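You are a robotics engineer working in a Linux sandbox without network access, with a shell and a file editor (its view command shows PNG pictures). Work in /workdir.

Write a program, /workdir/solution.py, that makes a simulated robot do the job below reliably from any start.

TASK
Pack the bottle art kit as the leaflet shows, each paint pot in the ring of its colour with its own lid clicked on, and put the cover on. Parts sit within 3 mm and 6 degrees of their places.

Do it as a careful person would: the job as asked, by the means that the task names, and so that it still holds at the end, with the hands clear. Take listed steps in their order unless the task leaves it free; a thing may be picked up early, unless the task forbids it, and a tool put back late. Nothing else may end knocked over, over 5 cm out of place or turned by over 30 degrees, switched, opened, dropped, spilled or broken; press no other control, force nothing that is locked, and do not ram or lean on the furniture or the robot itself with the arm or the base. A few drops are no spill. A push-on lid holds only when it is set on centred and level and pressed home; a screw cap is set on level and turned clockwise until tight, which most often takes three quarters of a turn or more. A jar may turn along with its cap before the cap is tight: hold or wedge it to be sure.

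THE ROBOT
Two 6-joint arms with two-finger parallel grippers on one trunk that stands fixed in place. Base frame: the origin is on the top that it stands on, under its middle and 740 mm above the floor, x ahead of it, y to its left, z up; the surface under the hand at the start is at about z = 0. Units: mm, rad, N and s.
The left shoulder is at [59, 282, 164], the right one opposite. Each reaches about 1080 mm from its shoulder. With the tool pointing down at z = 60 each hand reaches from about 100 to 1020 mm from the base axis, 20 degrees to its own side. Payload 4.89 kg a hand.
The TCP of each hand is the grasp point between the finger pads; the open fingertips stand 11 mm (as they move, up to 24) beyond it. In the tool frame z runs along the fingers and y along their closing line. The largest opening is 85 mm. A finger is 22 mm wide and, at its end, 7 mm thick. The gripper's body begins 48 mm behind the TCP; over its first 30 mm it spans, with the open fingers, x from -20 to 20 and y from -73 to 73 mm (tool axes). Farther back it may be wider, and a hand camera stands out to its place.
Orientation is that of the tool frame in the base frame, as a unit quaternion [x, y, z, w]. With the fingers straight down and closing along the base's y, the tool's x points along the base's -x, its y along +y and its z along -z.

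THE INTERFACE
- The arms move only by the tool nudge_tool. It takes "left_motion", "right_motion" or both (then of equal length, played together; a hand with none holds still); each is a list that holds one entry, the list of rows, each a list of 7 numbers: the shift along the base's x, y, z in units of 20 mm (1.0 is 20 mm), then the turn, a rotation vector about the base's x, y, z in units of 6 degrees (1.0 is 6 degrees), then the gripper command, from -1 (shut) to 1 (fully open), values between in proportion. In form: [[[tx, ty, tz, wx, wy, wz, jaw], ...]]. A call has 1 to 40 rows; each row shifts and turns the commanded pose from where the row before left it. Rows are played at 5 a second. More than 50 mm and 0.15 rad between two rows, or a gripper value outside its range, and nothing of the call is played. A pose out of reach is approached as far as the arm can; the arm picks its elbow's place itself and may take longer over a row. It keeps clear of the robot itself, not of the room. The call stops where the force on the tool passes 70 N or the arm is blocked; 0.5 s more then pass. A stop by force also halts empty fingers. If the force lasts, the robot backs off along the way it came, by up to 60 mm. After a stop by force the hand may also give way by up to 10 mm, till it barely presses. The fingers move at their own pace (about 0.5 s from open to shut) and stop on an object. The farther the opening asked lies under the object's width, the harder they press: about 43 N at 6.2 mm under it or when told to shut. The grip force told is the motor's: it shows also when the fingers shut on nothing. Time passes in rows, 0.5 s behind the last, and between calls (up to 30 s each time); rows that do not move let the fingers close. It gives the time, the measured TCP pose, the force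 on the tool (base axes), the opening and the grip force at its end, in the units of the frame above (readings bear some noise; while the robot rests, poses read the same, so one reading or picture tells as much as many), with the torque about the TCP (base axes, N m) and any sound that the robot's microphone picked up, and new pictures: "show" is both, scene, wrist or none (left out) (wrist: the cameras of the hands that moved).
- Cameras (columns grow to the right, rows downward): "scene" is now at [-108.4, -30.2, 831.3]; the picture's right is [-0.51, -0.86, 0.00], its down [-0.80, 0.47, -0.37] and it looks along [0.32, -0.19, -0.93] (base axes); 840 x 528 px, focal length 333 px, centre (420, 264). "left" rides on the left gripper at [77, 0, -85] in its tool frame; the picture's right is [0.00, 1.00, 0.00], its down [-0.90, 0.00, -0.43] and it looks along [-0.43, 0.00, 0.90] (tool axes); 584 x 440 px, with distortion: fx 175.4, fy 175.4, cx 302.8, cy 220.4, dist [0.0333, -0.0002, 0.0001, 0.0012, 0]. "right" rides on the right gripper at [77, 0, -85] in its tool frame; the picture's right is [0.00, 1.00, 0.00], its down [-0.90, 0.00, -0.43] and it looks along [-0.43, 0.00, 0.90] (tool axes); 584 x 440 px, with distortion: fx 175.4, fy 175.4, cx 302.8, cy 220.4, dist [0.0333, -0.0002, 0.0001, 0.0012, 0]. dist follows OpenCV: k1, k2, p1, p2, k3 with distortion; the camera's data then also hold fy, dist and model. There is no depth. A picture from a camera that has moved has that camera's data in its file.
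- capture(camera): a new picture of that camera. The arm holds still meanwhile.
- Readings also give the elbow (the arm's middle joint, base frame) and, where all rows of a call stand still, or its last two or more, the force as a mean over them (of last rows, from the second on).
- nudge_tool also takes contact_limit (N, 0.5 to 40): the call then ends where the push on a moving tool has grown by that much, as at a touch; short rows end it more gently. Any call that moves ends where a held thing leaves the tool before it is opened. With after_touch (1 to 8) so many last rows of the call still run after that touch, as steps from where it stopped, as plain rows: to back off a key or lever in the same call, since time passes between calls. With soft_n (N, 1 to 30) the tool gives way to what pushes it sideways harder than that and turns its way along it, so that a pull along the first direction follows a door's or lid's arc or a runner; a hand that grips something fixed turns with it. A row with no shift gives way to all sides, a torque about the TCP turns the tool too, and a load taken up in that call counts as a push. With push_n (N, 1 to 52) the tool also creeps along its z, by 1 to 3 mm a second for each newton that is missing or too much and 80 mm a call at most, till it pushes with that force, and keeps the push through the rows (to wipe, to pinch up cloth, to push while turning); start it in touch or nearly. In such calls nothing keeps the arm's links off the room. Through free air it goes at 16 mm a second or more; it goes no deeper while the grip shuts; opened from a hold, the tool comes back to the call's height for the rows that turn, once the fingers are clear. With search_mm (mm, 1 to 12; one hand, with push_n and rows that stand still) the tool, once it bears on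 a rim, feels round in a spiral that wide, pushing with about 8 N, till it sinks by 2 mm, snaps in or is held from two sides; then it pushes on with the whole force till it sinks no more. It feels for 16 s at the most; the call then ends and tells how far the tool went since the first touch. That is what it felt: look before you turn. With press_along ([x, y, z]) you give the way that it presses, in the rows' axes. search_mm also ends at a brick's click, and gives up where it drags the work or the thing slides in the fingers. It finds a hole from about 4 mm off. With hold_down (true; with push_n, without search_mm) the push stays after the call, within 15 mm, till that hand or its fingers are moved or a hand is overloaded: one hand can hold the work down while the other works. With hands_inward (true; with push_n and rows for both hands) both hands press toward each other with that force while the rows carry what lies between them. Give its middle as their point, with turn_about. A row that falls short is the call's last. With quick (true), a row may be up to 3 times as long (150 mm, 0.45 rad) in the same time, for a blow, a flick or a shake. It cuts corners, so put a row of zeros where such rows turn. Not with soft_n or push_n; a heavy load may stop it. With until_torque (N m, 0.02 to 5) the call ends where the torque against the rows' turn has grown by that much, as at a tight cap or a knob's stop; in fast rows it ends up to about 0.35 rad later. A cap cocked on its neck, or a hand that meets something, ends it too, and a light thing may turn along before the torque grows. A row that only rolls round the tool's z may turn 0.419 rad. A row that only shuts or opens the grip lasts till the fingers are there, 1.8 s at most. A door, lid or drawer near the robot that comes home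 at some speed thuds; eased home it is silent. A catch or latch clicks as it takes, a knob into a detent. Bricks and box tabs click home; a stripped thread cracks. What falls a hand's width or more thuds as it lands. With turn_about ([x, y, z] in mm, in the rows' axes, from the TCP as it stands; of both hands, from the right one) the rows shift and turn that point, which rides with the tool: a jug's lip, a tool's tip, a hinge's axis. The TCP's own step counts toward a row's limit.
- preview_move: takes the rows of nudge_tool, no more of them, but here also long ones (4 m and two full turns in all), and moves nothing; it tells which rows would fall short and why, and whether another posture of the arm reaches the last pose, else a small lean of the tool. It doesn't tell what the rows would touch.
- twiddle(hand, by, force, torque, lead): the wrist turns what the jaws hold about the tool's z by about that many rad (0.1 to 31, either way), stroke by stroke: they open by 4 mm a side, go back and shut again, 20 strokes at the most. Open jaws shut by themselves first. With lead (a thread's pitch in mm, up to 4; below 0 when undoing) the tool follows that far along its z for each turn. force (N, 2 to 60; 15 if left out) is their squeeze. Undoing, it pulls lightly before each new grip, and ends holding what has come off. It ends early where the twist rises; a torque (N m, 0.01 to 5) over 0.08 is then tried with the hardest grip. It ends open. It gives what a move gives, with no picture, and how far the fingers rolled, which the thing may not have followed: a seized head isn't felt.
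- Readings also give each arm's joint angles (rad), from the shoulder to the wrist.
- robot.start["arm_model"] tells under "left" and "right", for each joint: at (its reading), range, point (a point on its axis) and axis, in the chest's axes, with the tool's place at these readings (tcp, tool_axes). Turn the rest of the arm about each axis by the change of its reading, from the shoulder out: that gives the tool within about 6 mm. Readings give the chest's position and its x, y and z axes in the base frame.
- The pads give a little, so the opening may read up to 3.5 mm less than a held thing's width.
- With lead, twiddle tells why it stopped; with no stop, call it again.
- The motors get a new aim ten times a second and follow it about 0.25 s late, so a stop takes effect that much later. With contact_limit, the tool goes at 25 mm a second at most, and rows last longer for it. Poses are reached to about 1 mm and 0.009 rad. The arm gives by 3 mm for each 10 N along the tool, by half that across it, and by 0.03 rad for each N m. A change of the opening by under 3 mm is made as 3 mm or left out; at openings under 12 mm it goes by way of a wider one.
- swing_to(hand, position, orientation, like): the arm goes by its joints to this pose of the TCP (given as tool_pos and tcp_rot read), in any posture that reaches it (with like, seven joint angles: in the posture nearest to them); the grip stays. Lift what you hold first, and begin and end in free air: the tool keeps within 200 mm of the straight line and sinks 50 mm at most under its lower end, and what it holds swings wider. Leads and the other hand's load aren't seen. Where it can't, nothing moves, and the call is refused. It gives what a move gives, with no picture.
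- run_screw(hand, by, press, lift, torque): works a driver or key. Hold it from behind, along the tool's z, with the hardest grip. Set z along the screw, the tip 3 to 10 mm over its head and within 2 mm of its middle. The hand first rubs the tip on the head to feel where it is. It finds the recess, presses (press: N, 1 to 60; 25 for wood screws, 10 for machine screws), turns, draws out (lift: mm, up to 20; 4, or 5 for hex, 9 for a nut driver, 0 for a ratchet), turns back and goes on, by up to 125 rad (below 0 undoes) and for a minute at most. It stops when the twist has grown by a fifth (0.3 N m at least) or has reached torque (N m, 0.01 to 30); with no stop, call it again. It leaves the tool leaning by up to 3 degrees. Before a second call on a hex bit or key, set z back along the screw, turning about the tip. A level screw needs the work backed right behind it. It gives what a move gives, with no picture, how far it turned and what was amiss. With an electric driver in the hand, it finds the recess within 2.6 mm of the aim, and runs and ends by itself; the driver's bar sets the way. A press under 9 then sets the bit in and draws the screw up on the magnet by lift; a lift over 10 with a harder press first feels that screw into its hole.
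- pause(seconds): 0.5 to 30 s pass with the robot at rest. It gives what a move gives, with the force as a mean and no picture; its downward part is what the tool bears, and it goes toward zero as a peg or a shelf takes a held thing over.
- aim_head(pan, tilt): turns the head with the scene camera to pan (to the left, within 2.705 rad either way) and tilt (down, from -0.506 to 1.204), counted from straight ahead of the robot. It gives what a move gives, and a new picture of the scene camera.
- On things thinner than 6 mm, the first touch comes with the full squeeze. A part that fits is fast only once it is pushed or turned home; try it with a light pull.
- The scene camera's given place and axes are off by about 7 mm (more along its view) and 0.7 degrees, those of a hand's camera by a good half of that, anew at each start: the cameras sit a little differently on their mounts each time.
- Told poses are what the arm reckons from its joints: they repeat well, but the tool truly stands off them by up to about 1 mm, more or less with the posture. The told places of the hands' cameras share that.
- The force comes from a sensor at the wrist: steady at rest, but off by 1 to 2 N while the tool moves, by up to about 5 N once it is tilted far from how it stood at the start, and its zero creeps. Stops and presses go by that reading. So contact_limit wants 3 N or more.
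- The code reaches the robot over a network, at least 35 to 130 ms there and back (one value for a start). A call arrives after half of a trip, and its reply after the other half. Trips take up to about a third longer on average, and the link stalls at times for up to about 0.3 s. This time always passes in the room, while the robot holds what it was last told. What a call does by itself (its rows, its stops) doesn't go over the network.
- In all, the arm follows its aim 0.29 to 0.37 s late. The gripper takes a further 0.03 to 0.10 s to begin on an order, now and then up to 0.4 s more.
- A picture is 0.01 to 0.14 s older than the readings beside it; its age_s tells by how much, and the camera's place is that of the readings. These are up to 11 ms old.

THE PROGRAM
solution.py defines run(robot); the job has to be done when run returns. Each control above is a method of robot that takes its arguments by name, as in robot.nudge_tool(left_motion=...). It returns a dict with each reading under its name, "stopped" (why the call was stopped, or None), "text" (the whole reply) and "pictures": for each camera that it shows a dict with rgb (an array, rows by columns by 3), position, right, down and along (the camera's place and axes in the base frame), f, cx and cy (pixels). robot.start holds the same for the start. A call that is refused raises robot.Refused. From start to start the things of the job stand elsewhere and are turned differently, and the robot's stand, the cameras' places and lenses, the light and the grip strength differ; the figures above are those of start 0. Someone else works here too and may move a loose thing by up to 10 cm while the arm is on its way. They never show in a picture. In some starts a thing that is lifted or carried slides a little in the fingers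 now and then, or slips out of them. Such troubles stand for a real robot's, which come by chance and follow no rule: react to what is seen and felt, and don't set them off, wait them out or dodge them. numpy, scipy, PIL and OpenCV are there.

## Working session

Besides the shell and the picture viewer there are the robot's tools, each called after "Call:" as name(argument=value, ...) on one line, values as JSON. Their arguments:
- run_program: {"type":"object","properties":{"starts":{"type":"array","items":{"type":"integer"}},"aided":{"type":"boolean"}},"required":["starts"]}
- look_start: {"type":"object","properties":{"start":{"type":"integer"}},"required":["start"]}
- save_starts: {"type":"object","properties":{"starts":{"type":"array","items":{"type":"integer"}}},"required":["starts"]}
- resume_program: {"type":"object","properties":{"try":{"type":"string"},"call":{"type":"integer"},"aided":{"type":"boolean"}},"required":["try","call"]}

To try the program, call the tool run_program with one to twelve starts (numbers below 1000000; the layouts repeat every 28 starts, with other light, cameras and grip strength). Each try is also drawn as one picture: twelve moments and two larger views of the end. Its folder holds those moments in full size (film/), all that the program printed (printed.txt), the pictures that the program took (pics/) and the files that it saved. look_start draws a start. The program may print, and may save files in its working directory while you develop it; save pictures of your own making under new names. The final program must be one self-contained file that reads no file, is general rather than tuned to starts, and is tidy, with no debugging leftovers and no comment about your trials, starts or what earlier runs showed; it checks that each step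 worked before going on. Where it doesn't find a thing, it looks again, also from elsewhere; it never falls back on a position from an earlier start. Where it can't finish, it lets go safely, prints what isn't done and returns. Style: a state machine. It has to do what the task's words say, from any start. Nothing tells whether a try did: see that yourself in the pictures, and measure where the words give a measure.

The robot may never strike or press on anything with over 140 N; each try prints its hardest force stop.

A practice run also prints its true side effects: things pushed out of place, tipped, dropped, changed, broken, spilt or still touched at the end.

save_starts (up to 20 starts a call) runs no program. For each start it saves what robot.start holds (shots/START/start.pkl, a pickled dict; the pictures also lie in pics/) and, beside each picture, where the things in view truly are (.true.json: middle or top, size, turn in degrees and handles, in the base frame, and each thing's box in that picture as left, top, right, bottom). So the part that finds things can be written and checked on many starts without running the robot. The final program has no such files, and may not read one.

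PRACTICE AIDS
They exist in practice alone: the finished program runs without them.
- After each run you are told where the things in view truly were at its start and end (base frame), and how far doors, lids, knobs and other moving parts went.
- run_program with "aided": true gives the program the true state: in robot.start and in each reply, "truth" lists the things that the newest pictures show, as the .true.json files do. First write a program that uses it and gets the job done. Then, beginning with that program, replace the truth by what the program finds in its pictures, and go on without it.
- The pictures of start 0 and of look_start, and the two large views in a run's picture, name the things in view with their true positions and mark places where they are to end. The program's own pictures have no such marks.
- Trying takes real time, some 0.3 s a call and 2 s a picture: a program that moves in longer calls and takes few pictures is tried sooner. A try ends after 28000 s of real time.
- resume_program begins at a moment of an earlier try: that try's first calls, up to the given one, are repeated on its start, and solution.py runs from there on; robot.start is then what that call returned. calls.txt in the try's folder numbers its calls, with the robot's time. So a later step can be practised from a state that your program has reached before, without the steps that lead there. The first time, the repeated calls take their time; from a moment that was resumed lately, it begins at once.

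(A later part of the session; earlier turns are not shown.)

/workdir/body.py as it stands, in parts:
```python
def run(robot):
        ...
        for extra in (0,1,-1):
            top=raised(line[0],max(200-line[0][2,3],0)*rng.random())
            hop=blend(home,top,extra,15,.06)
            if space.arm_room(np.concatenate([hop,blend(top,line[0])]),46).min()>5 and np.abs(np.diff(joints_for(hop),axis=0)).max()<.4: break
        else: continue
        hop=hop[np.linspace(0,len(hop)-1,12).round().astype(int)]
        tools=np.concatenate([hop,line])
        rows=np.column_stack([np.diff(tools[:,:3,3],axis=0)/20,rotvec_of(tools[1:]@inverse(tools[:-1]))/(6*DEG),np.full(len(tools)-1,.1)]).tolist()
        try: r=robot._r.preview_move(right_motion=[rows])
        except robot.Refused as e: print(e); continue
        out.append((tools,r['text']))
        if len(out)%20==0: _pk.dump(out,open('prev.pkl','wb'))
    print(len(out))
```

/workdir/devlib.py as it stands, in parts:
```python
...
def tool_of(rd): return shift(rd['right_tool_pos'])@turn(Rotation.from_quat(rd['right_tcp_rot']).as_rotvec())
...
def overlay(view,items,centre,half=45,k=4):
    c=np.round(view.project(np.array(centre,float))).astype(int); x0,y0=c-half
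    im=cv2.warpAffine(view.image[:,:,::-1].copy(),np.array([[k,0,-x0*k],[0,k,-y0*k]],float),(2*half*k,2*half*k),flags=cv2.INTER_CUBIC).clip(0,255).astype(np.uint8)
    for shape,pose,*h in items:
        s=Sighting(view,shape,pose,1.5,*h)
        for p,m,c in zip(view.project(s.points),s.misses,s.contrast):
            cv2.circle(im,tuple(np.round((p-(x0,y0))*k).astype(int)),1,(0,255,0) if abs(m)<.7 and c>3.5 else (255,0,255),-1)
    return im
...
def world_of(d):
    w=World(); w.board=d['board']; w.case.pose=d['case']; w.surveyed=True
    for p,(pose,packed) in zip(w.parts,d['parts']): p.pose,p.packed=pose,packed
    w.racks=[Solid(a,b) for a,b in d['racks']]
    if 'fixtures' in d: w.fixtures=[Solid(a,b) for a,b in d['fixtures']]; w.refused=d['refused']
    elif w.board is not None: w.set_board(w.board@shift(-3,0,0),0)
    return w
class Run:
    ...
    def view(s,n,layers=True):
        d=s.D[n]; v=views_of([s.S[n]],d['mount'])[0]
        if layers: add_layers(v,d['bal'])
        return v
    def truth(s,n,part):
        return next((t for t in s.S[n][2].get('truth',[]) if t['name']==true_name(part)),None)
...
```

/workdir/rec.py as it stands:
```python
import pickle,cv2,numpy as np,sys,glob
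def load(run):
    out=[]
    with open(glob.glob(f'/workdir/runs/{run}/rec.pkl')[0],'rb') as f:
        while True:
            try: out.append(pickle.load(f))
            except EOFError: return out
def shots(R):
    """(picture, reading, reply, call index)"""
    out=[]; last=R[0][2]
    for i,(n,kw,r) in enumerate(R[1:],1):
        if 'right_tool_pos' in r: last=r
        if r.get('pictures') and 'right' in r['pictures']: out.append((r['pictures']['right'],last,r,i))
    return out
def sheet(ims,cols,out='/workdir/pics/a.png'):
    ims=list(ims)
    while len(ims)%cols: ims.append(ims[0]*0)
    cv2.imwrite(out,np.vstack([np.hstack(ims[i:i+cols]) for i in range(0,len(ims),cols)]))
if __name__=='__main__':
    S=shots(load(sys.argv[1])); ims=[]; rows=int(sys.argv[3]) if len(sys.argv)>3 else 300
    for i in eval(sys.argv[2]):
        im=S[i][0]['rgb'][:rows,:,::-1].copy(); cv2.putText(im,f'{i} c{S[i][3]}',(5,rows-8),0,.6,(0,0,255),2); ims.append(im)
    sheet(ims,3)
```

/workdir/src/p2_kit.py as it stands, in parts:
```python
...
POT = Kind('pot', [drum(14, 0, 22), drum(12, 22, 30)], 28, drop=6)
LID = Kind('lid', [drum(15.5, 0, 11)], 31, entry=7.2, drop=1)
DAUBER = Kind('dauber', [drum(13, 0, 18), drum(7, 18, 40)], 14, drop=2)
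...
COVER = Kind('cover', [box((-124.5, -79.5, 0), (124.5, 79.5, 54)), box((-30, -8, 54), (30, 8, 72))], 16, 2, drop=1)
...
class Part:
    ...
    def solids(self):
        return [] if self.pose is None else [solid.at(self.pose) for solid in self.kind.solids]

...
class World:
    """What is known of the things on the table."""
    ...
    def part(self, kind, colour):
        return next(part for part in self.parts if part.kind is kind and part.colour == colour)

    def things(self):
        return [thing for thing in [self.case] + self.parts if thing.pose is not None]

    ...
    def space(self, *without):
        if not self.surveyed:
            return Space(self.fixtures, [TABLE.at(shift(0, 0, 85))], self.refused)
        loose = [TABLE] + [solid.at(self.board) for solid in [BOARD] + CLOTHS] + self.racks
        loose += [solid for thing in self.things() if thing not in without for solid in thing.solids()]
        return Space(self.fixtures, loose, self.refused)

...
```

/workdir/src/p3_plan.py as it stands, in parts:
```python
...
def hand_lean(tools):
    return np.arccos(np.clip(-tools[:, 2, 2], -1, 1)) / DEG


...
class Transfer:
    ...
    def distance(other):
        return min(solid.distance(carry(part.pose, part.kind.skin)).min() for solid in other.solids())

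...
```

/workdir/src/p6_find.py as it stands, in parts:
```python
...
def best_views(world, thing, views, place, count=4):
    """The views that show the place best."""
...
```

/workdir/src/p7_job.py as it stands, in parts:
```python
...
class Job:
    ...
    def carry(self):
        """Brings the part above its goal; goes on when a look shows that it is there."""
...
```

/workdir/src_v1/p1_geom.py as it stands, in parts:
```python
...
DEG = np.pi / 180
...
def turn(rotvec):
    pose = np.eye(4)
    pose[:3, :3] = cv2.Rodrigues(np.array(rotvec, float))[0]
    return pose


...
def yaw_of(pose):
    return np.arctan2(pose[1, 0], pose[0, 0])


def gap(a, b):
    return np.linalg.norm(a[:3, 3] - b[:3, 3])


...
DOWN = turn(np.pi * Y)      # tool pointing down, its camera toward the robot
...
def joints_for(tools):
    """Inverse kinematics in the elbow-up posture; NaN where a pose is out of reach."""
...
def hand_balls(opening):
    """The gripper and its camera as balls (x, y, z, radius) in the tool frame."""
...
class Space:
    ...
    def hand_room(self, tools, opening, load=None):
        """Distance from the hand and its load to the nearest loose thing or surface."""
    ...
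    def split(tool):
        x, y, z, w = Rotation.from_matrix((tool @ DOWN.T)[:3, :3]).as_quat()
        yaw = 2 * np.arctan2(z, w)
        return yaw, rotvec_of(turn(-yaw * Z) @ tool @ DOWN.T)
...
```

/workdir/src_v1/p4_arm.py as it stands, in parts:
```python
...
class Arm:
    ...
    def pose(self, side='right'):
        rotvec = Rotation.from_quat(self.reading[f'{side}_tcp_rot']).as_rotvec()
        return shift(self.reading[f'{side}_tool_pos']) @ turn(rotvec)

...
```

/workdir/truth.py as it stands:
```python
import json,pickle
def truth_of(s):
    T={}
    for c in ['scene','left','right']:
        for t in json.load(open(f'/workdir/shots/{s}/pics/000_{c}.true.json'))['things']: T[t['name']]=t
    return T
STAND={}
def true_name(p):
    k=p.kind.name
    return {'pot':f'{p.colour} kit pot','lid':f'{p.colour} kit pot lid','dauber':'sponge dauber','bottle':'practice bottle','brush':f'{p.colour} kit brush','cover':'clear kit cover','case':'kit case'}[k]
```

Call:
run_program(starts=[33,41,43,44,53,57], aided=true)

```text
start 33: the program ran to its end; ended at 991 s after 550 calls; force stops 0; side effects: none; picture: runs/027_start33/film.png
truly, at the start (base frame, mm): kit case middle [262.0, -78.0, 26.0], turned -90.0 degrees; blue kit pot middle [337.0, 118.0, 24.0], turned -49.0 degrees; yellow kit pot middle [55.0, 136.0, 15.0], turned 168.0 degrees; green kit pot middle [118.0, 11.0, 15.0], turned 24.0 degrees; red kit pot middle [180.0, 224.0, 24.0], turned -173.0 degrees; white kit pot middle [44.0, 275.0, 15.0], turned 7.0 degrees; black kit pot middle [274.0, 285.0, 24.0], turned -94.0 degrees; practice bottle middle [419.0, 17.0, 19.0], turned 178.0 degrees; sponge dauber middle [330.0, -273.0, 29.0], turned 104.0 degrees; orange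 kit brush middle [222.0, -348.0, 24.0], turned -90.0 degrees; purple kit brush middle [272.0, -348.0, 24.0], turned -90.0 degrees; clear kit cover middle [428.0, -433.0, 45.0], turned -172.0 degrees; blue kit pot lid middle [375.0, 287.0, 14.0], turned 69.0 degrees; yellow kit pot lid middle [520.0, 175.0, 10.0], turned -83.0 degrees; green kit pot lid middle [372.0, 168.0, 14.0], turned 11.0 degrees; red kit pot lid middle [422.0, -73.0, 14.0], turned -122.0 degrees
truly, at the end (base frame, mm): kit case middle [262.0, -78.0, 26.0], turned -90.0 degrees; blue kit pot middle [314.0, 17.0, 33.0], turned -2.0 degrees; yellow kit pot middle [313.0, -29.0, 33.0], turned 168.0 degrees; green kit pot middle [312.0, -76.0, 33.0], turned 132.0 degrees; red kit pot middle [180.0, 224.0, 24.0], turned -173.0 degrees; white kit pot middle [202.0, -68.0, 44.0], turned 90.0 degrees; black kit pot middle [267.0, -77.0, 33.0], turned -130.0 degrees; practice bottle middle [420.0, 18.0, 19.0], turned 179.0 degrees; sponge dauber middle [330.0, -273.0, 29.0], turned 104.0 degrees; orange kit brush middle [222.0, -347.0, 24.0], turned -90.0 degrees; purple kit brush middle [272.0, -347.0, 24.0], turned -90.0 degrees; clear kit cover middle [428.0, -433.0, 45.0], turned -172.0 degrees; blue kit pot lid middle [314.0, 17.0, 46.0], turned 88.0 degrees; yellow kit pot lid middle [313.0, -29.0, 46.0], turned 56.0 degrees; green kit pot lid middle [312.0, -76.0, 46.0], turned -85.0 degrees; red kit pot lid middle [422.0, -73.0, 14.0], turned -123.0 degrees
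Setback: test drop of the green pot.
Setback: test drop of the yellow pot.
Setback: test drop of the blue pot.
Setback: test drop of the green lid.
Setback: test drop of the yellow lid.
Setback: the yellow lid does not sink onto its pot, and is taken to be upside down.
Setback: test drop of the blue lid.
Setback: test drop of the black pot.
Setback: test drop of the white pot.
Setback: the fingers met something above the white pot.
Setback: the fingers met something above the white pot.
Setback: the fingers met something above the white pot.
Setback: the fingers met something above the white pot.
Setback: the fingers met something above the white pot.
Setback: the fingers met something above the white pot.
Setback: the fingers met something above the white pot.
Setback: the fingers met something above the white pot.
Setback: the fingers met something above the white pot.
Setback: the fingers met something above the white pot.
Setback: the fingers met something above the white pot.
Setback: the fingers met something above the white pot.
Setback: the fingers met something above the white pot.
Cannot go on: the white pot does not go into its place.
Not done: white pot, red pot, black lid, white lid, red lid, sponge dauber, white bottle, purple brush, orange brush, clear cover.

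start 41: the program ran to its end; ended at 777 s after 470 calls; force stops 0; side effects: none; picture: runs/027_start41/film.png
truly, at the start (base frame, mm): kit case middle [262.0, -78.0, 26.0], turned -90.0 degrees; blue kit pot middle [305.0, 302.0, 24.0], turned 63.0 degrees; yellow kit pot middle [147.0, 129.0, 15.0], turned -140.0 degrees; green kit pot middle [337.0, 247.0, 24.0], turned -21.0 degrees; red kit pot middle [194.0, 229.0, 24.0], turned -25.0 degrees; white kit pot middle [210.0, 339.0, 24.0], turned 7.0 degrees; black kit pot middle [284.0, 254.0, 24.0], turned -8.0 degrees; practice bottle middle [441.0, -37.0, 19.0], turned 113.0 degrees; sponge dauber middle [452.0, -107.0, 29.0], turned -151.0 degrees; orange kit brush middle [222.0, -347.0, 24.0], turned -90.0 degrees; purple kit brush middle [272.0, -347.0, 24.0], turned -90.0 degrees; clear kit cover middle [417.0, -358.0, 45.0], turned -90.0 degrees; blue kit pot lid middle [415.0, 49.0, 14.0], turned -165.0 degrees; yellow kit pot lid middle [471.0, 251.0, 14.0], turned 38.0 degrees; green kit pot lid middle [474.0, 47.0, 14.0], turned 6.0 degrees; red kit pot lid middle [512.0, 196.0, 12.0], turned 112.0 degrees
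truly, at the end (base frame, mm): kit case middle [262.0, -80.0, 26.0], turned -90.0 degrees; blue kit pot middle [314.0, 15.0, 33.0], turned -11.0 degrees; yellow kit pot middle [314.0, -32.0, 33.0], turned -178.0 degrees; green kit pot middle [314.0, -79.0, 33.0], turned 125.0 degrees; red kit pot middle [267.0, 15.0, 33.0], turned -101.0 degrees; white kit pot middle [267.0, -31.0, 33.0], turned -124.0 degrees; black kit pot middle [268.0, -79.0, 33.0], turned -170.0 degrees; practice bottle middle [441.0, -37.0, 19.0], turned 113.0 degrees; sponge dauber middle [452.0, -107.0, 29.0], turned -151.0 degrees; orange kit brush middle [222.0, -347.0, 24.0], turned -90.0 degrees; purple kit brush middle [273.0, -347.0, 24.0], turned -90.0 degrees; clear kit cover middle [417.0, -358.0, 45.0], turned -90.0 degrees; blue kit pot lid middle [314.0, 15.0, 46.0], turned -106.0 degrees; yellow kit pot lid middle [314.0, -32.0, 46.0], turned 47.0 degrees; green kit pot lid middle [314.0, -79.0, 46.0], turned -82.0 degrees; red kit pot lid middle [513.0, 196.0, 12.0], turned 111.0 degrees
Setback: test drop of the green pot.
Setback: test drop of the yellow pot.
Setback: test drop of the blue pot.
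Setback: test drop of the green lid.
Setback: test drop of the yellow lid.
Setback: the load has moved in the fingers.
Setback: the load has moved in the fingers.
Setback: test drop of the white lid.
Cannot go on: the hand has no room to take the white lid to its place.
Not done: white lid, red lid, sponge dauber, white bottle, purple brush, orange brush, clear cover.

start 43: the program ran to its end; ended at 1033 s after 636 calls; force stops 0; side effects: none; picture: runs/027_start43/film.png
truly, at the start (base frame, mm): kit case middle [262.0, -78.0, 26.0], turned -90.0 degrees; blue kit pot middle [129.0, -2.0, 15.0], turned -126.0 degrees; yellow kit pot middle [202.0, 308.0, 24.0], turned 151.0 degrees; green kit pot middle [271.0, 292.0, 24.0], turned -62.0 degrees; red kit pot middle [59.0, 111.0, 15.0], turned -66.0 degrees; white kit pot middle [114.0, 134.0, 15.0], turned -89.0 degrees; black kit pot middle [287.0, 112.0, 24.0], turned -90.0 degrees; practice bottle middle [412.0, 39.0, 19.0], turned 69.0 degrees; sponge dauber middle [478.0, -266.0, 29.0], turned 107.0 degrees; orange kit brush middle [222.0, -348.0, 24.0], turned -90.0 degrees; purple kit brush middle [272.0, -348.0, 24.0], turned -90.0 degrees; clear kit cover middle [463.0, -397.0, 45.0], turned 175.0 degrees; blue kit pot lid middle [513.0, 188.0, 12.0], turned 165.0 degrees; yellow kit pot lid middle [350.0, 156.0, 14.0], turned 159.0 degrees; green kit pot lid middle [438.0, 176.0, 14.0], turned 21.0 degrees; red kit pot lid middle [422.0, 112.0, 14.0], turned -90.0 degrees
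truly, at the end (base frame, mm): kit case middle [264.0, -72.0, 26.0], turned -91.0 degrees; blue kit pot middle [317.0, 22.0, 33.0], turned 129.0 degrees; yellow kit pot middle [317.0, -24.0, 33.0], turned 137.0 degrees; green kit pot middle [316.0, -72.0, 33.0], turned -62.0 degrees; red kit pot middle [271.0, 22.0, 33.0], turned -144.0 degrees; white kit pot middle [270.0, -24.0, 33.0], turned 145.0 degrees; black kit pot middle [267.0, -69.0, 38.0], turned 150.0 degrees; practice bottle middle [284.0, -162.0, 33.0], turned -90.0 degrees; sponge dauber middle [299.0, -109.0, 39.0], turned -44.0 degrees; orange kit brush middle [231.0, -76.0, 40.0], turned -91.0 degrees; purple kit brush middle [205.0, -75.0, 40.0], turned -90.0 degrees; clear kit cover middle [463.0, -397.0, 45.0], turned 174.0 degrees; blue kit pot lid middle [317.0, 22.0, 46.0], turned -112.0 degrees; yellow kit pot lid middle [317.0, -24.0, 46.0], turned -155.0 degrees; green kit pot lid middle [316.0, -72.0, 46.0], turned -99.0 degrees; red kit pot lid middle [271.0, 22.0, 46.0], turned -135.0 degrees
Setback: the fingers did not close on the black pot.
Setback: test drop of the black lid.
Setback: the fingers did not close on the black lid.
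Setback: test drop of the white lid.
Setback: test drop of the sponge dauber.
Setback: test drop of the white bottle.
Setback: test drop of the purple brush.
Setback: test drop of the orange brush.
Setback: no way is free for the orange brush.
Setback: no way is free for the orange brush.
Cannot go on: not found: sponge dauber.
Not done: green lid, yellow lid, blue lid, black lid, white lid, red lid, sponge dauber, white bottle, purple brush, orange brush, clear cover.

start 44: the program ran to its end; ended at 746 s after 430 calls; force stops 0; side effects: none; picture: runs/027_start44/film.png
truly, at the start (base frame, mm): kit case middle [262.0, -78.0, 26.0], turned -90.0 degrees; blue kit pot middle [305.0, 120.0, 24.0], turned -80.0 degrees; yellow kit pot middle [187.0, 280.0, 24.0], turned -55.0 degrees; green kit pot middle [311.0, 245.0, 24.0], turned 19.0 degrees; red kit pot middle [107.0, 92.0, 15.0], turned -153.0 degrees; white kit pot middle [127.0, 196.0, 15.0], turned 159.0 degrees; black kit pot middle [241.0, 172.0, 24.0], turned -58.0 degrees; practice bottle middle [457.0, -26.0, 19.0], turned -11.0 degrees; sponge dauber middle [415.0, -184.0, 29.0], turned -35.0 degrees; orange kit brush middle [222.0, -348.0, 24.0], turned -90.0 degrees; purple kit brush middle [272.0, -348.0, 24.0], turned -90.0 degrees; clear kit cover middle [417.0, -358.0, 45.0], turned -90.0 degrees; blue kit pot lid middle [372.0, 265.0, 14.0], turned -8.0 degrees; yellow kit pot lid middle [471.0, 83.0, 14.0], turned 150.0 degrees; green kit pot lid middle [388.0, -1.0, 14.0], turned -99.0 degrees; red kit pot lid middle [416.0, 172.0, 14.0], turned 132.0 degrees
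truly, at the end (base frame, mm): kit case middle [263.0, -77.0, 26.0], turned -90.0 degrees; blue kit pot middle [314.0, 18.0, 33.0], turned -36.0 degrees; yellow kit pot middle [313.0, -30.0, 33.0], turned -57.0 degrees; green kit pot middle [314.0, -76.0, 33.0], turned 19.0 degrees; red kit pot middle [268.0, 18.0, 33.0], turned 80.0 degrees; practice bottle middle [221.0, -7.0, 40.0], turned -87.0 degrees; sponge dauber middle [291.0, -119.0, 38.0], turned 175.0 degrees; orange kit brush middle [222.0, -347.0, 24.0], turned -90.0 degrees; purple kit brush middle [272.0, -347.0, 24.0], turned -90.0 degrees; clear kit cover middle [467.0, -334.0, 45.0], turned -96.0 degrees; blue kit pot lid middle [314.0, 18.0, 46.0], turned -9.0 degrees; yellow kit pot lid middle [313.0, -30.0, 46.0], turned -167.0 degrees; green kit pot lid middle [314.0, -76.0, 46.0], turned 119.0 degrees; red kit pot lid middle [268.0, 18.0, 46.0], turned 39.0 degrees; white kit pot lid middle [267.0, -29.0, 46.0], turned 135.0 degrees; black kit pot lid middle [268.0, -76.0, 46.0], turned -19.0 degrees
Setback: test drop of the green lid.
Setback: test drop of the black pot.
Setback: test drop of the white pot.
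Setback: test drop of the red pot.
Setback: test drop of the black lid.
Setback: test drop of the red lid.
Setback: test drop of the white bottle.
Cannot go on: the hand has no room to take the white bottle to its place.
Not done: white bottle, purple brush, orange brush, clear cover.

start 53: the program ran to its end; ended at 801 s after 484 calls; force stops 0; side effects: none; picture: runs/027_start53/film.png
truly, at the start (base frame, mm): kit case middle [262.0, -78.0, 26.0], turned -90.0 degrees; blue kit pot middle [326.0, 182.0, 24.0], turned -82.0 degrees; yellow kit pot middle [-8.0, 112.0, 15.0], turned 1.0 degrees; green kit pot middle [246.0, 192.0, 24.0], turned -162.0 degrees; red kit pot middle [185.0, 260.0, 24.0], turned 167.0 degrees; white kit pot middle [201.0, 326.0, 24.0], turned 131.0 degrees; black kit pot middle [249.0, 268.0, 24.0], turned -57.0 degrees; practice bottle middle [446.0, 25.0, 19.0], turned 0.0 degrees; sponge dauber middle [457.0, -107.0, 29.0], turned -176.0 degrees; orange kit brush middle [222.0, -348.0, 24.0], turned -90.0 degrees; purple kit brush middle [272.0, -348.0, 24.0], turned -90.0 degrees; clear kit cover middle [417.0, -358.0, 45.0], turned -90.0 degrees; blue kit pot lid middle [399.0, -77.0, 14.0], turned -63.0 degrees; yellow kit pot lid middle [514.0, 241.0, 11.0], turned -118.0 degrees; green kit pot lid middle [374.0, 165.0, 14.0], turned 165.0 degrees; red kit pot lid middle [381.0, 337.0, 14.0], turned -66.0 degrees
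truly, at the end (base frame, mm): kit case middle [262.0, -78.0, 26.0], turned -90.0 degrees; blue kit pot middle [314.0, 18.0, 33.0], turned -39.0 degrees; red kit pot middle [268.0, 17.0, 33.0], turned 18.0 degrees; white kit pot middle [267.0, -29.0, 33.0], turned -153.0 degrees; practice bottle middle [446.0, 25.0, 19.0], turned 0.0 degrees; sponge dauber middle [457.0, -107.0, 29.0], turned -176.0 degrees; orange kit brush middle [222.0, -347.0, 24.0], turned -90.0 degrees; purple kit brush middle [272.0, -347.0, 24.0], turned -90.0 degrees; clear kit cover middle [417.0, -358.0, 45.0], turned -90.0 degrees; blue kit pot lid middle [314.0, 18.0, 46.0], turned 0.0 degrees; yellow kit pot lid middle [314.0, -29.0, 46.0], turned -150.0 degrees; green kit pot lid middle [313.0, -76.0, 46.0], turned -43.0 degrees; red kit pot lid middle [381.0, 337.0, 14.0], turned -66.0 degrees; white kit pot lid middle [294.0, -13.0, 46.0], turned 63.0 degrees; black kit pot lid middle [268.0, -76.0, 46.0], turned 83.0 degrees; kit project board middle [337.0, -78.0, 14.0], turned -90.0 degrees
Setback: test drop of the green pot.
Setback: test drop of the yellow pot.
Setback: test drop of the green lid.
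Setback: the green lid does not sink onto its pot, and is taken to be upside down.
Setback: test drop of the yellow lid.
Setback: test drop of the blue lid.
Setback: test drop of the black pot.
Setback: test drop of the red pot.
Setback: test drop of the black lid.
Setback: test drop of the white lid.
Cannot go on: the hand has no room to take the white lid to its place.
Not done: white lid, red lid, sponge dauber, white bottle, purple brush, orange brush, clear cover.

start 57: the program ran to its end; ended at 609 s after 354 calls; force stops 0; side effects: none; picture: runs/027_start57/film.png
truly, at the start (base frame, mm): kit case middle [155.0, -31.0, 25.0], turned -89.0 degrees; blue kit pot middle [259.0, 256.0, 24.0], turned 55.0 degrees; yellow kit pot middle [179.0, 126.0, 24.0], turned -7.0 degrees; green kit pot middle [241.0, 152.0, 24.0], turned -30.0 degrees; red kit pot middle [38.0, 123.0, 15.0], turned -99.0 degrees; white kit pot middle [190.0, 306.0, 24.0], turned -4.0 degrees; black kit pot middle [287.0, 112.0, 24.0], turned -90.0 degrees; practice bottle middle [450.0, 20.0, 19.0], turned -11.0 degrees; sponge dauber middle [426.0, -162.0, 29.0], turned 94.0 degrees; orange kit brush middle [222.0, -348.0, 24.0], turned -90.0 degrees; purple kit brush middle [272.0, -348.0, 24.0], turned -90.0 degrees; clear kit cover middle [417.0, -358.0, 45.0], turned -90.0 degrees; blue kit pot lid middle [445.0, 211.0, 14.0], turned 53.0 degrees; yellow kit pot lid middle [451.0, 336.0, 14.0], turned -90.0 degrees; green kit pot lid middle [500.0, 266.0, 14.0], turned 77.0 degrees; red kit pot lid middle [466.0, -68.0, 14.0], turned -66.0 degrees
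truly, at the end (base frame, mm): kit case middle [181.0, -33.0, 26.0], turned -89.0 degrees; blue kit pot middle [231.0, 64.0, 33.0], turned 101.0 degrees; green kit pot middle [233.0, -31.0, 33.0], turned -43.0 degrees; red kit pot middle [205.0, 45.0, 45.0], turned 155.0 degrees; white kit pot middle [184.0, 16.0, 33.0], turned -93.0 degrees; black kit pot middle [186.0, -31.0, 33.0], turned 131.0 degrees; practice bottle middle [450.0, 20.0, 19.0], turned -11.0 degrees; sponge dauber middle [426.0, -162.0, 29.0], turned 93.0 degrees; orange kit brush middle [222.0, -347.0, 24.0], turned -90.0 degrees; purple kit brush middle [272.0, -347.0, 24.0], turned -90.0 degrees; clear kit cover middle [417.0, -358.0, 45.0], turned -90.0 degrees; blue kit pot lid middle [231.0, 64.0, 46.0], turned 114.0 degrees; yellow kit pot lid middle [231.0, 18.0, 46.0], turned -84.0 degrees; green kit pot lid middle [233.0, -31.0, 46.0], turned -42.0 degrees; red kit pot lid middle [466.0, -68.0, 14.0], turned -66.0 degrees; white kit pot lid middle [364.0, 101.0, 14.0], turned -95.0 degrees
Setback: the fingers did not close on the green pot.
Setback: test drop of the yellow lid.
Setback: test drop of the black pot.
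Setback: test drop of the red pot.
Cannot go on: the hand has no room to take the red pot to its place.
Not done: red pot, black lid, white lid, red lid, sponge dauber, white bottle, purple brush, orange brush, clear cover.
```

```bash
cd /workdir && cat > t33.py <<'E'
from devlib import *
import sys
ims=[]
for run in sys.argv[1:]:
    r=Run(run); ns=sorted(r.D); 
    L=open(f'runs/{run}/log.txt').read().splitlines()
    n=[int(l.split()[1]) for l in L if l.startswith('DROPPED')][-1]
    ns=[m for m in ns if m>n][:4]; w=world_of(r.D[ns[-1]])
    c=carry(w.case.pose,(-20,10,10)); V=[r.view(m,False) for m in ns]
    v=(best_views(w,w.case,V,c) or V)[0]
    ims.append(overlay(v,[],c,95,2))
    print(run,[l[:100] for l in L if l.startswith('found')][-1])
sheet(ims,3)
E
python3 t33.py 027_start33 027_start41 027_start43 027_start44 027_start53 027_start57
```

```text
027_start33 found white pot 0.88 0.74 [202.13, -68.28, 45.05] tilt 91.6 False T[202, -68, 44] y90 t90
027_start41 found white lid 0.73 0.68 [290.34, -57.48, 35.65] tilt 0.0 False 
027_start43 found orange brush 0.81 0.76 [40.95, -93.86, 5.18] tilt 90.3 False T[42, -94, 5] y-94 t135
027_start44 found white bottle 0.85 0.73 [222.21, -6.1, 40.51] tilt 0.0 False T[221, -7, 40] y-87 t0
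027_start53 found white lid 0.78 0.52 [293.49, -13.18, 46.85] tilt 59.29 False 
027_start57 found red pot 0.68 0.7 [204.97, 44.92, 44.54] tilt 0.0 False T[205, 45, 45] y155 t0
```

View /workdir/pics/a.png

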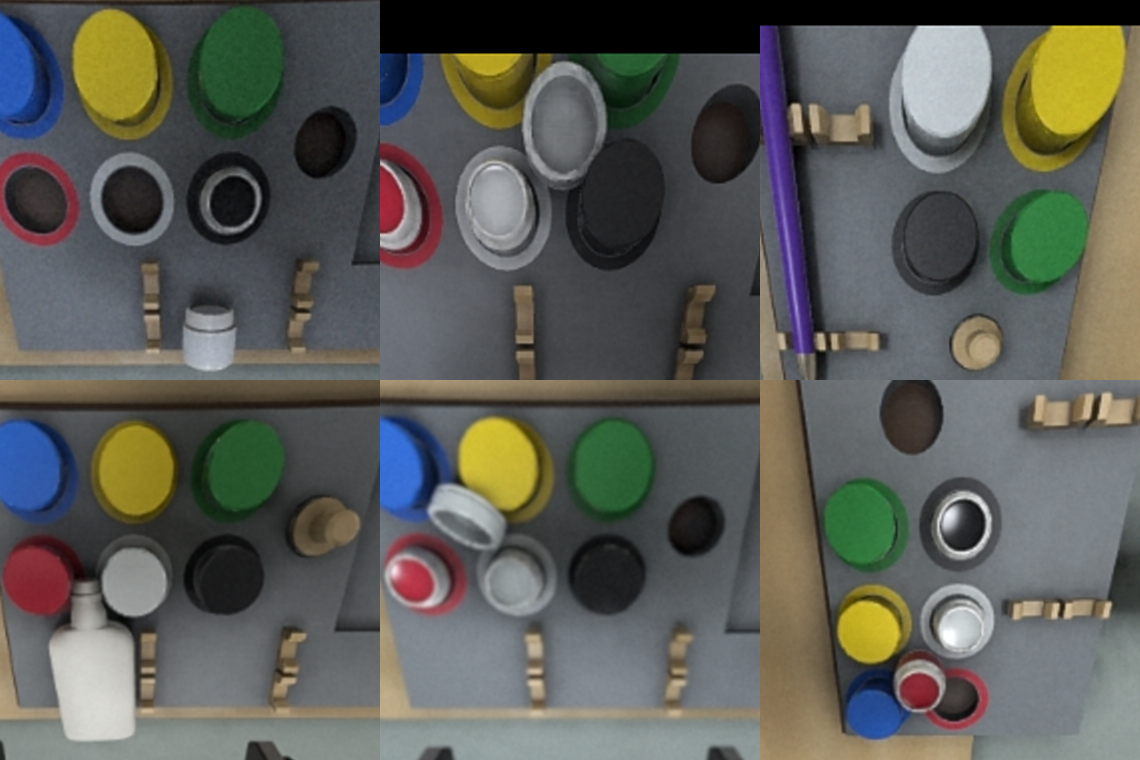

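```bash
cd /workdir && grep -n "" runs/027_start33/log.txt | sed -n '/DROPPED.*white pot/,$p' | head -22 | cut -c1-200; echo ------; sed -n '/DROPPED.*orange brush/,$p' runs/027_start43/log.txt | grep -v "  case\|  held\|  hold\|call" | cut -c1-190 | head -50
```

```text
313:DROPPED 358 white pot [-22.99, -49.01, 0.0]
314:SETBACK 358 test drop of the white pot
315:LOST white pot
316:found white pot 0.91 0.88 [202.71, -68.39, 44.48] tilt 91.75 False T[202, -68, 44] y90 t90
317:CHOOSE white pot 367 622 [75.7, 11.75, 91.88]
318:  plan white pot cost 16.3 lean [61.81] open 34 spot None
319:  look 369 True 0.83 51.98 [0.23, 0.21, 0.15] [202.94, -68.25, 44.59] T[202, -68, 44] y90 t90
320:  call 371 [228.6, -69.1, 57.7] F [1.1, 0.6, -0.3] w 34.4 stopped in row 13 (right hand): the force on the tool changed by as much as was asked; the []
321:LOST white pot
322:SETBACK 372 the fingers met something above the white pot
323:found white pot 0.94 0.86 [202.47, -68.14, 44.16] tilt 91.6 False T[202, -68, 44] y90 t90
324:CHOOSE white pot 381 653 [75.77, 11.43, 91.73]
325:  plan white pot cost 15.41 lean [61.61] open 34 spot None
326:  look 383 True 0.86 52.08 [0.88, -0.06, 0.3] [203.35, -68.28, 44.39] T[202, -68, 44] y90 t90
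327:  call 385 [228.7, -68.1, 57.6] F [1.9, 0.7, -0.8] w 34.0 stopped in row 13 (right hand): the force on the tool changed by as much as was asked; the []
328:LOST white pot
329:SETBACK 386 the fingers met something above the white pot
330:found white pot 0.94 0.77 [202.46, -68.27, 44.86] tilt 90.35 False T[202, -68, 44] y90 t90
331:CHOOSE white pot 395 680 [75.84, 12.13, 90.48]
332:  plan white pot cost 15.55 lean [60.37] open 34 spot None
333:  look 397 True 0.83 52.39 [0.26, 0.13, -0.32] [202.72, -68.21, 44.55] T[202, -68, 44] y90 t90
334:  call 399 [225.0, -68.4, 56.6] F [0.6, 1.0, -1.1] w 34.4 stopped in row 13 (right hand): the force on the tool changed by as much as was asked; the []
------
DROPPED 421 orange brush [24.27, -70.64, 0.0]
SETBACK 421 test drop of the orange brush
LOST orange brush
found orange brush 0.81 0.76 [40.95, -93.86, 5.18] tilt 90.3 False T[42, -94, 5] y-94 t135
CHOOSE orange brush 430 717 [189.75, -36.17, 3.75]
  plan orange brush cost 5.43 lean [0.31] open 28 spot None
  look 432 True 0.9 114.22 [-0.01, -0.75, 0.16] [40.94, -94.61, 5.34] T[42, -94, 5] y-94 t135
  grip 435 10.1 [0.46, 0.06, -0.44] [-0.8, 1.0, 0.8]
SETBACK 436 no way is free for the orange brush
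SETBACK 436 no way is free for the orange brush
  load 438 [300.09, 107.85, 49.5] T[303, 108, 55] y1 t105 off [197.37, 8.55, 90.92]
  load 440 [304.41, 105.93, 54.15] T[307, 106, 60] y0 t105 off [197.17, 13.21, 90.46]
  check 444 True 0.99 113.92 [3.23, -0.62, -0.08, 0.02, 0.32, 0.06] [198.7, -26.49, 90.59] T[308, 106, 14] y0 t92 T[264, -72, 26] y-91 t0
CHOOSE orange brush 444 754 [198.7, -26.49, 90.59]
  plan orange brush cost 4.0 lean [0.32] open 28 spot None
  look 446 True 0.89 112.58 [-0.25, 0.0, -0.11] [307.65, 106.16, 14.33] T[308, 106, 14] y0 t92
  grip 449 10.1 [-0.36, 0.65, -0.39] [-0.7, 0.6, 0.7]
  load 452 [230.01, -76.96, 80.86] T[230, -76, 81] y-90 t89 off [0.64, 39.58, 0.43]
  load 454 [229.68, -76.47, 51.98] T[230, -76, 52] y-91 t90 off [0.19, 10.98, 0.39]
  load 456 [229.67, -76.47, 40.14] T[230, -76, 40] y-91 t89 off [0.36, -0.72, 0.25]
  INSERT orange brush 0 drop 0.0 force [-0.2, 0.0, 0.6] [0.36, -0.72, 0.25]
  check 459 True 0.99 106.57 [-0.1, -0.84, -0.06, 0.0, -0.56, -0.07] [0.84, -0.06, 0.57] T[230, -76, 40] y-91 t83 T[264, -72, 26] y-91 t0
CHOOSE orange brush 459 774 [0.84, -0.06, 0.57]
CHOOSE clear cover 459 774 [379.95, -6.74, 85.23]
  audit green lid 0.86 113.61 [0.65, -0.37, 0.15, 0.21, 0.18, -0.0]
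  audit yellow lid 0.84 102.8 [0.57, 0.11, 0.45, 0.17, 0.2, -0.0]
  audit blue lid 0.85 90.45 [0.29, 0.19, -0.96, 0.14, 0.15, 0.0]
  audit black lid 0.55 103.15 [0.17, -0.37, -3.83, 0.05, -0.02, 0.0]
  audit white lid 0.9 97.57 [0.37, -0.31, 1.55, 0.1, 0.22, 0.0]
  audit red lid 0.79 87.03 [0.15, 0.25, 0.04, 0.08, 0.11, 0.0]
  audit sponge dauber 0.5 36.32 [0.19, -0.15, -0.95, 0.02, -0.1, -0.0]
  audit white bottle 0.94 140.68 [-0.31, 0.49, 0.44, 0.81, -0.03, 0.16]
  audit purple brush 0.98 229.66 [3.9, 0.26, -0.4, -0.0, -1.05, 0.32]
  audit orange brush 0.99 222.54 [-0.04, 0.14, 0.08, -0.0, -0.4, 0.34]
CHOOSE green lid 463 777 [0.33, 0.02, 0.23]
CHOOSE yellow lid 463 777 [0.15, 0.39, 0.27]
CHOOSE blue lid 463 777 [0.58, -0.49, 0.2]
CHOOSE black lid 463 777 [0.33, -5.27, 0.12]
CHOOSE white lid 463 777 [0.32, -0.38, 0.33]
CHOOSE red lid 463 777 [0.57, -1.58, 0.14]
CHOOSE sponge dauber 463 777 [0.47, -0.84, 0.22]
CHOOSE white bottle 463 777 [0.82, 1.5, 0.57]
CHOOSE purple brush 463 777 [3.56, -0.88, 0.46]
  plan purple brush cost 4.25 lean [0.67] open 16 spot None
  look 465 True 0.96 101.22 [-0.36, -0.17, -0.04] [204.07, -80.03, 40.55] T[205, -79, 40] y-91 t135
  grip 469 9.7 [0.32, 0.25, -0.08] [-0.7, 0.9, 0.9]
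  load 472 [204.62, -76.3, 81.92] T[205, -75, 81] y-91 t134 off [0.47, 40.71, 0.19]
  load 474 [203.55, -77.03, 52.33] T[204, -76, 52] y-91 t134 off [0.46, 11.26, 0.19]
  load 476 [204.2, -75.73, 40.63] T[205, -75, 40] y-90 t134 off [0.72, -0.39, 0.34]
  INSERT purple brush 0 drop 0.0 force [-1.2, -0.2, 1.4] [0.72, -0.39, 0.34]
```

```bash
cd /workdir && grep -n "black\|DROPPED\|SETBACK" runs/027_start43/log.txt | cut -c1-150 | head -40; echo; tail -32 runs/027_start43/log.txt | grep -v "  case" | cut -c1-150 | tail -12; cat > t34.py <<'E'
from devlib import *
r=Run('027_start33')
for n in (370,371,372): print(n,r.R[n][0],{k:v for k,v in r.R[n][1].items() if 'motion' not in k},np.round(r.R[n][2]['right_tool_pos']),r.R[n][2]['right_ft_force'],r.R[n][2]['right_gripper_width'])
d=r.D[369]; w=world_of(d); p=w.parts[d['part']]
tool=tool_of(r.R[371][2]); print(tool.round(2)); goal=p.pose@d['grasp']; print(gap(goal,tool))
pts=carry(tool,hand_balls(34)[:,:3]); rad=hand_balls(34)[:,3]
for th in w.things():
    for s in th.solids():
        dd=s.distance(pts)-rad
        if dd.min()<8: print(th,dd.min().round(1),hand_balls(34)[dd.argmin()])
E
python3 t34.py
```

```text
10:found black lid 0.88 0.95 [483.64, 292.98, 14.72] tilt 0.0 False 
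13:found black pot 0.79 0.83 [285.89, 111.97, 24.31] tilt 0.0 False T[287, 112, 24] y-90 t0
142:CHOOSE black pot 145 249 [190.19, -8.65, 0.09]
143:  plan black pot cost 0.03 lean [0.0] open 46 spot None
147:SETBACK 150 the fingers did not close on the black pot
148:LOST black pot
149:found black pot 0.9 0.86 [359.04, 98.54, 24.25] tilt 0.0 False T[360, 99, 24] y-88 t0
150:CHOOSE black pot 160 266 [198.54, -8.63, 0.09]
151:  plan black pot cost 0.02 lean [0.0] open 46 spot None
164:  INSERT black pot 0 drop 2.32 force [-0.5, 0.1, 0.3] [0.64, 2.43, 0.36]
167:CHOOSE black pot 175 299 [0.25, 0.72, 0.29]
204:CHOOSE black lid 205 346 [428.91, -32.29, 0.11]
205:  plan black lid cost 0.01 lean [0.0] open 49 spot None
209:DROPPED 213 black lid [-26.52, -40.82, 0.0]
210:SETBACK 213 test drop of the black lid
211:LOST black lid
212:found black lid 0.83 0.82 [219.57, -48.83, 41.8] tilt 31.01 False 
213:CHOOSE black lid 222 370 [54.98, -4.43, 31.01]
214:  plan black lid cost 6.27 lean [31.01] open 49 spot None
218:SETBACK 227 the fingers did not close on the black lid
219:LOST black lid
220:found black lid 0.61 0.9 [218.47, -37.84, 39.55] tilt 19.84 False 
221:CHOOSE black lid 238 396 [62.21, -6.69, 19.78]
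222:  plan black lid cost 7.46 lean [14.23] open 49 spot None
236:  INSERT black lid 0 drop 0.0 force [-0.4, 0.5, 1.0] [0.48, 0.6, 0.12]
243:CHOOSE black lid 258 429 [0.33, -1.44, 0.07]
249:DROPPED 266 white lid [-25.76, 46.86, 0.0]
250:SETBACK 266 test drop of the white lid
304:DROPPED 324 sponge dauber [89.86, 62.55, 0.0]
305:SETBACK 324 test drop of the sponge dauber
332:DROPPED 356 white bottle [12.83, 65.75, 0.0]
333:SETBACK 356 test drop of the white bottle
359:DROPPED 388 purple brush [54.31, 73.83, -0.0]
360:SETBACK 388 test drop of the purple brush
387:DROPPED 421 orange brush [24.27, -70.64, 0.0]
388:SETBACK 421 test drop of the orange brush
396:SETBACK 436 no way is free for the orange brush
397:SETBACK 436 no way is free for the orange brush
428:  audit black lid 0.55 103.15 [0.17, -0.37, -3.83, 0.05, -0.02, 0.0]
438:CHOOSE black lid 463 777 [0.33, -5.27, 0.12]

  audit green lid 0.77 113.59 [-0.05, 0.26, -0.74, -0.02, 0.0, -0.0]
  audit yellow lid 0.85 102.47 [-0.24, 0.29, -0.46, 0.16, 0.14, 0.0]
  audit blue lid 0.74 88.31 [-0.19, 0.17, 0.05, 0.18, 0.02, 0.0]
  audit black lid 0.58 102.72 [0.05, 0.1, -1.72, 0.03, -0.03, 0.0]
  audit white lid 0.92 97.74 [-0.21, 0.12, -0.4, -0.03, 0.11, 0.0]
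  audit red lid 0.7 87.03 [-0.1, 0.12, 0.12, -0.04, 0.02, -0.0]
  audit sponge dauber 0.43 37.92 [0.04, 0.1, -0.53, 0.03, -0.09, -0.0]
LOST sponge dauber
  audit white bottle 0.96 139.69 [0.05, -0.03, -0.05, 0.26, 0.07, -0.01]
  audit purple brush 0.95 232.77 [-0.12, 0.56, -0.27, -0.0, -0.06, 0.22]
  audit orange brush 1.0 228.04 [0.25, 1.16, -0.09, -0.0, 0.01, 0.19]
STUCK 635 not found: sponge dauber
370 nudge_tool {} [270. -70.  81.] [0.4, 1.6, -1.5] 34.4
371 nudge_tool {'contact_limit': 5.0} [229. -69.  58.] [1.1, 0.6, -0.3] 34.4
372 nudge_tool {} [264. -71.  76.] [0.3, 1.4, -2.3] 34.4
[[ -0.48   0.01  -0.88 228.6 ]
 [ -0.05   1.     0.04 -69.1 ]
 [  0.88   0.06  -0.48  57.7 ]
 [  0.     0.     0.     1.  ]]
6.795886397567724
kit case 6.0 [-11.   -24.5   22.82   0.  ]
kit case 6.0 [-11.   -24.5   22.82   0.  ]
kit case 1.6 [-11.    24.5   22.82   0.  ]
white pot 2.8 [ -4.   -17.    22.82   0.  ]
white pot 4.6 [ -4.   -17.    22.82   0.  ]
```

```bash
cd /workdir && cat > t35.py <<'E'
from devlib import *
r=Run('027_start43'); w=World(); last={}
for n in sorted(r.S):
    for p in (w.part(POT,'black'),w.part(LID,'black'),w.part(DAUBER,'sponge')):
        t=r.truth(n,p)
        if t and (str(p) not in last or np.linalg.norm(np.subtract(t['centre'],last[str(p)]))>2.5) and n>170:
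            last[str(p)]=t['centre']; print(n,p,t['centre'],t['tilt'],r.D[n]['state'] if n in r.D else '')
ns=sorted(r.D); ims=[]
for n in (258,463,ns[-1]):
    n=min(ns,key=lambda m:abs(m-n)); 
    V=[r.view(m,False) for m in ns if n-40<=m<=n]; ww=world_of(r.D[n]); c=carry(ww.case.pose,(15,15,10))
    v=best_views(ww,ww.part(COVER,'clear'),V[-6:] if n<500 else V,c)[0]; ims.append(overlay(v,[],c,60,3))
sheet(ims,3)
E
python3 t35.py; sed -n '236,243p' runs/027_start43/log.txt | cut -c1-200
```

```text
172 black pot [267.0, -77.0, 35.0] 0 look_at_load
172 sponge dauber [478.0, -266.0, 29.0] 0 look_at_load
227 black pot [269.0, -71.0, 33.0] 0 grasp
327 sponge dauber [296.0, -163.0, 43.0] 0 look_from
341 sponge dauber [291.0, -115.0, 77.0] 1 look_at_load
343 sponge dauber [293.0, -114.0, 53.0] 0 look_at_load
345 sponge dauber [291.0, -114.0, 38.0] 0 look_at_load
438 black pot [258.0, -60.0, 44.0] 83 look_at_load
438 sponge dauber [299.0, -109.0, 39.0] 70 look_at_load
454 black pot [261.0, -58.0, 44.0] 81 look_at_load
459 black pot [267.0, -69.0, 38.0] 49 check
  INSERT black lid 0 drop 0.0 force [-0.4, 0.5, 1.0] [0.48, 0.6, 0.12]
  call 254 [268.9, -70.8, 76.4] F [-1.1, 0.4, 1.1] w 0.0 stopped in row 11 (right hand): the force on the tool changed by as much as was asked; the []
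  call 255 [269.6, -70.6, 74.5] F [-2.2, -0.4, 19.5] w 0.0  ['heard: snap']
  push 18 [-2.2, -0.4, 19.5] [0.66, 0.89, -1.18]
  proud -1.26 True
  case 0.99 286.24 [0.02, -0.31, -0.04, 0.01, 0.22, 0.0]
  check 258 True 0.68 48.56 [-0.32, 0.07, -1.44, 0.07, 0.01, 0.0] [0.33, -1.44, 0.07]  T[264, -72, 26] y-91 t0
CHOOSE black lid 258 429 [0.33, -1.44, 0.07]
```

View /workdir/pics/a.png

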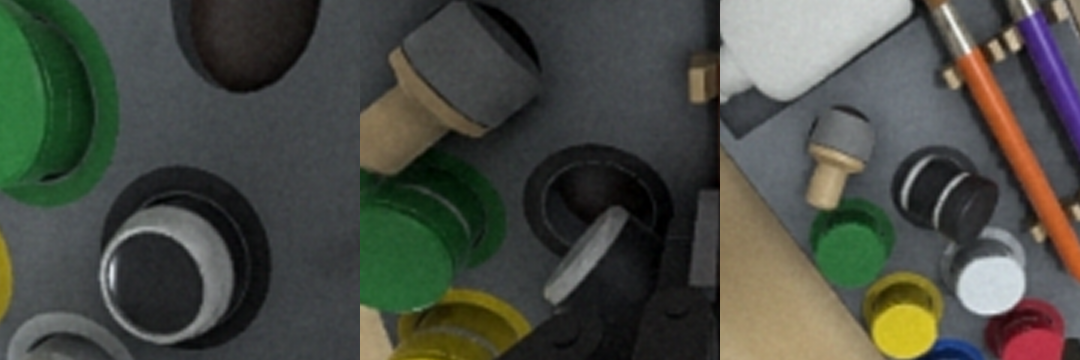

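```bash
cd /workdir && cat > t36.py <<'E'
from devlib import *
r=Run('027_start43'); d=r.D[435]; w=world_of(r.D[438]); p=w.parts[d['part']]; held=r.D[438]['held']
for n in range(430,439):
    name,kw,rep=r.R[n]
    if name!='nudge_tool': print(n,name); continue
    rows=np.array(kw['right_motion'][0]); T=[tool_of(r.R[n-1][2])]
    for row in rows:
        t=turn(row[3:6]*6*DEG)@T[-1]; t[:3,3]=T[-1][:3,3]+20*row[:3]; T.append(t)
    T=np.array(T); sp=w.space(p); load=carry(held,p.kind.skin) if n>435 else None
    print(n,len(rows),'t',round(rep['clock']-r.R[n-1][2]['clock'],1),T[0][:3,3].round(),T[-1][:3,3].round(),np.round(rep['right_tool_pos']),'room',sp.hand_room(T,10,load).min().round(1),rep['text'][:150].replace('\n',' ') if n>436 else '')
    if n==437:
        for t,h in zip(T,sp.hand_room(T,10,load)): print('   ',t[:3,3].round(),round(yaw_of(t@DOWN.T)/DEG),hand_lean(t[None]).round(),h.round(1),(joints_for(t[None])[0]/DEG).round())
for n in (424,425,426,427,428,429,430,432,435):
    if n in r.S:
        print(n,[(str(q),r.truth(n,q)['centre']) for q in (w.part(POT,'black'),w.part(DAUBER,'sponge')) if r.truth(n,q)])
E
python3 t36.py
```

```text
430 captureTraceback (most recent call last):
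  File "/workdir/t36.py", line 6, in <module>
    rows=np.array(kw['right_motion'][0]); T=[tool_of(r.R[n-1][2])]
                                             ~~~~~~~^^^^^^^^^^^^^
  File "/workdir/devlib.py", line 7, in tool_of
    def tool_of(rd): return shift(rd['right_tool_pos'])@turn(Rotation.from_quat(rd['right_tcp_rot']).as_rotvec())
                                  ~~^^^^^^^^^^^^^^^^^^
KeyError: 'right_tool_pos'
```

```bash
cd /workdir && sed -i 's/T=\[tool_of(r.R\[n-1\]\[2\])\]/prev=next(r.R[m][2] for m in range(n-1,0,-1) if r.R[m][0]=="nudge_tool"); T=[tool_of(prev)]/; s/r.R\[n-1\]\[2\]\[.clock.\]/prev["clock"]/' t36.py && python3 t36.py
```

```text
430 capture
431 22 t 13.9 [ 192. -238.  135.] [ 41. -89.  81.] [ 40. -89.  80.] room 56.6 
432 capture
433 14 t 3.7 [ 40. -89.  80.] [ 41. -90.  26.] [ 41. -89.  26.] room 1.8 
434 1 t 1.3 [ 41. -89.  26.] [ 41. -89.  26.] [ 41. -89.  26.] room 1.3 
435 capture
436 4 t 1.7 [ 41. -89.  26.] [ 41. -89.  80.] [ 42. -90.  81.] room 0.1 
437 22 t 6.7 [ 42. -90.  81.] [299. 107.  74.] [298. 108.  74.] room -1.8 clock: 743.9 left_tool_pos: [-73.3, 186.1, 715.3] left_tcp_rot: [0.706, 0.708, 0.001, -0.002] left_ft_force: [0.0, 0.1, 0.1] left_wrist_torque: [0.01,
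    [ 42. -90.  81.] 85 [0.] 56.1 [ 69. -13. 144. 131.  90. -16.]
    [ 68. -96.  81.] 90 [0.] 56.1 [ 64. -14. 144. 130.  90. -25.]
    [  94. -101.   81.] 94 [0.] 56.1 [ 59. -15. 145. 130.  90. -35.]
    [ 121. -107.   81.] 98 [0.] 56.1 [ 54. -15. 145. 130.  90. -44.]
    [ 147. -112.   81.] 102 [0.] 31.9 [ 50. -15. 145. 130.  90. -53.]
    [ 173. -118.   81.] 107 [0.] 14.5 [ 45. -14. 145. 130.  90. -62.]
    [ 199. -123.   81.] 111 [0.] 11.6 [ 41. -13. 144. 131.  90. -70.]
    [ 225. -128.   81.] 115 [0.] 10.8 [ 37. -12. 143. 131.  90. -78.]
    [ 251. -134.   81.] 120 [0.] 13.0 [ 33. -10. 142. 131.  90. -86.]
    [ 278. -139.   81.] 124 [0.] 6.0 [ 30.  -9. 140. 132.  90. -94.]
    [ 304. -145.   81.] 128 [0.] -0.5 [  27.   -7.  139.  132.   90. -101.]
    [ 330. -150.   81.] 133 [0.] -1.8 [  24.   -4.  137.  133.   90. -108.]
    [ 330. -150.   81.] 133 [0.] -1.8 [  24.   -4.  137.  133.   90. -108.]
    [ 327. -124.   80.] 137 [0.] 5.1 [  28.   -2.  135.  133.   90. -109.]
    [324. -99.  80.] 142 [0.] 3.2 [  32.    1.  132.  133.   90. -110.]
    [321. -73.  79.] 147 [0.] 2.5 [  35.    4.  130.  133.   90. -112.]
    [318. -47.  78.] 151 [0.] 2.4 [  38.    6.  127.  133.   90. -113.]
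    [315. -22.  77.] 156 [0.] 0.9 [  41.    9.  124.  133.   90. -115.]
    [311.   4.  77.] 161 [0.] 0.4 [  44.   11.  121.  132.   90. -117.]
    [308.  30.  76.] 166 [0.] -1.0 [  46.   14.  117.  131.   90. -120.]
    [305.  55.  75.] 170 [0.] 3.5 [  48.   16.  114.  130.   90. -122.]
    [302.  81.  75.] 175 [0.] 28.8 [  50.   19.  111.  130.   90. -125.]
    [299. 107.  74.] 180 [0.] 40.2 [  52.   21.  107.  128.   90. -128.]
438 capture
424 [('black pot', [270.0, -71.0, 33.0]), ('sponge dauber', [292.0, -114.0, 38.0])]
426 [('black pot', [270.0, -71.0, 33.0]), ('sponge dauber', [292.0, -114.0, 38.0])]
428 [('black pot', [270.0, -71.0, 33.0]), ('sponge dauber', [292.0, -114.0, 38.0])]
430 [('black pot', [270.0, -71.0, 33.0]), ('sponge dauber', [292.0, -114.0, 38.0])]
432 [('black pot', [270.0, -71.0, 33.0]), ('sponge dauber', [292.0, -114.0, 38.0])]
435 [('black pot', [270.0, -71.0, 33.0]), ('sponge dauber', [292.0, -114.0, 38.0])]
```

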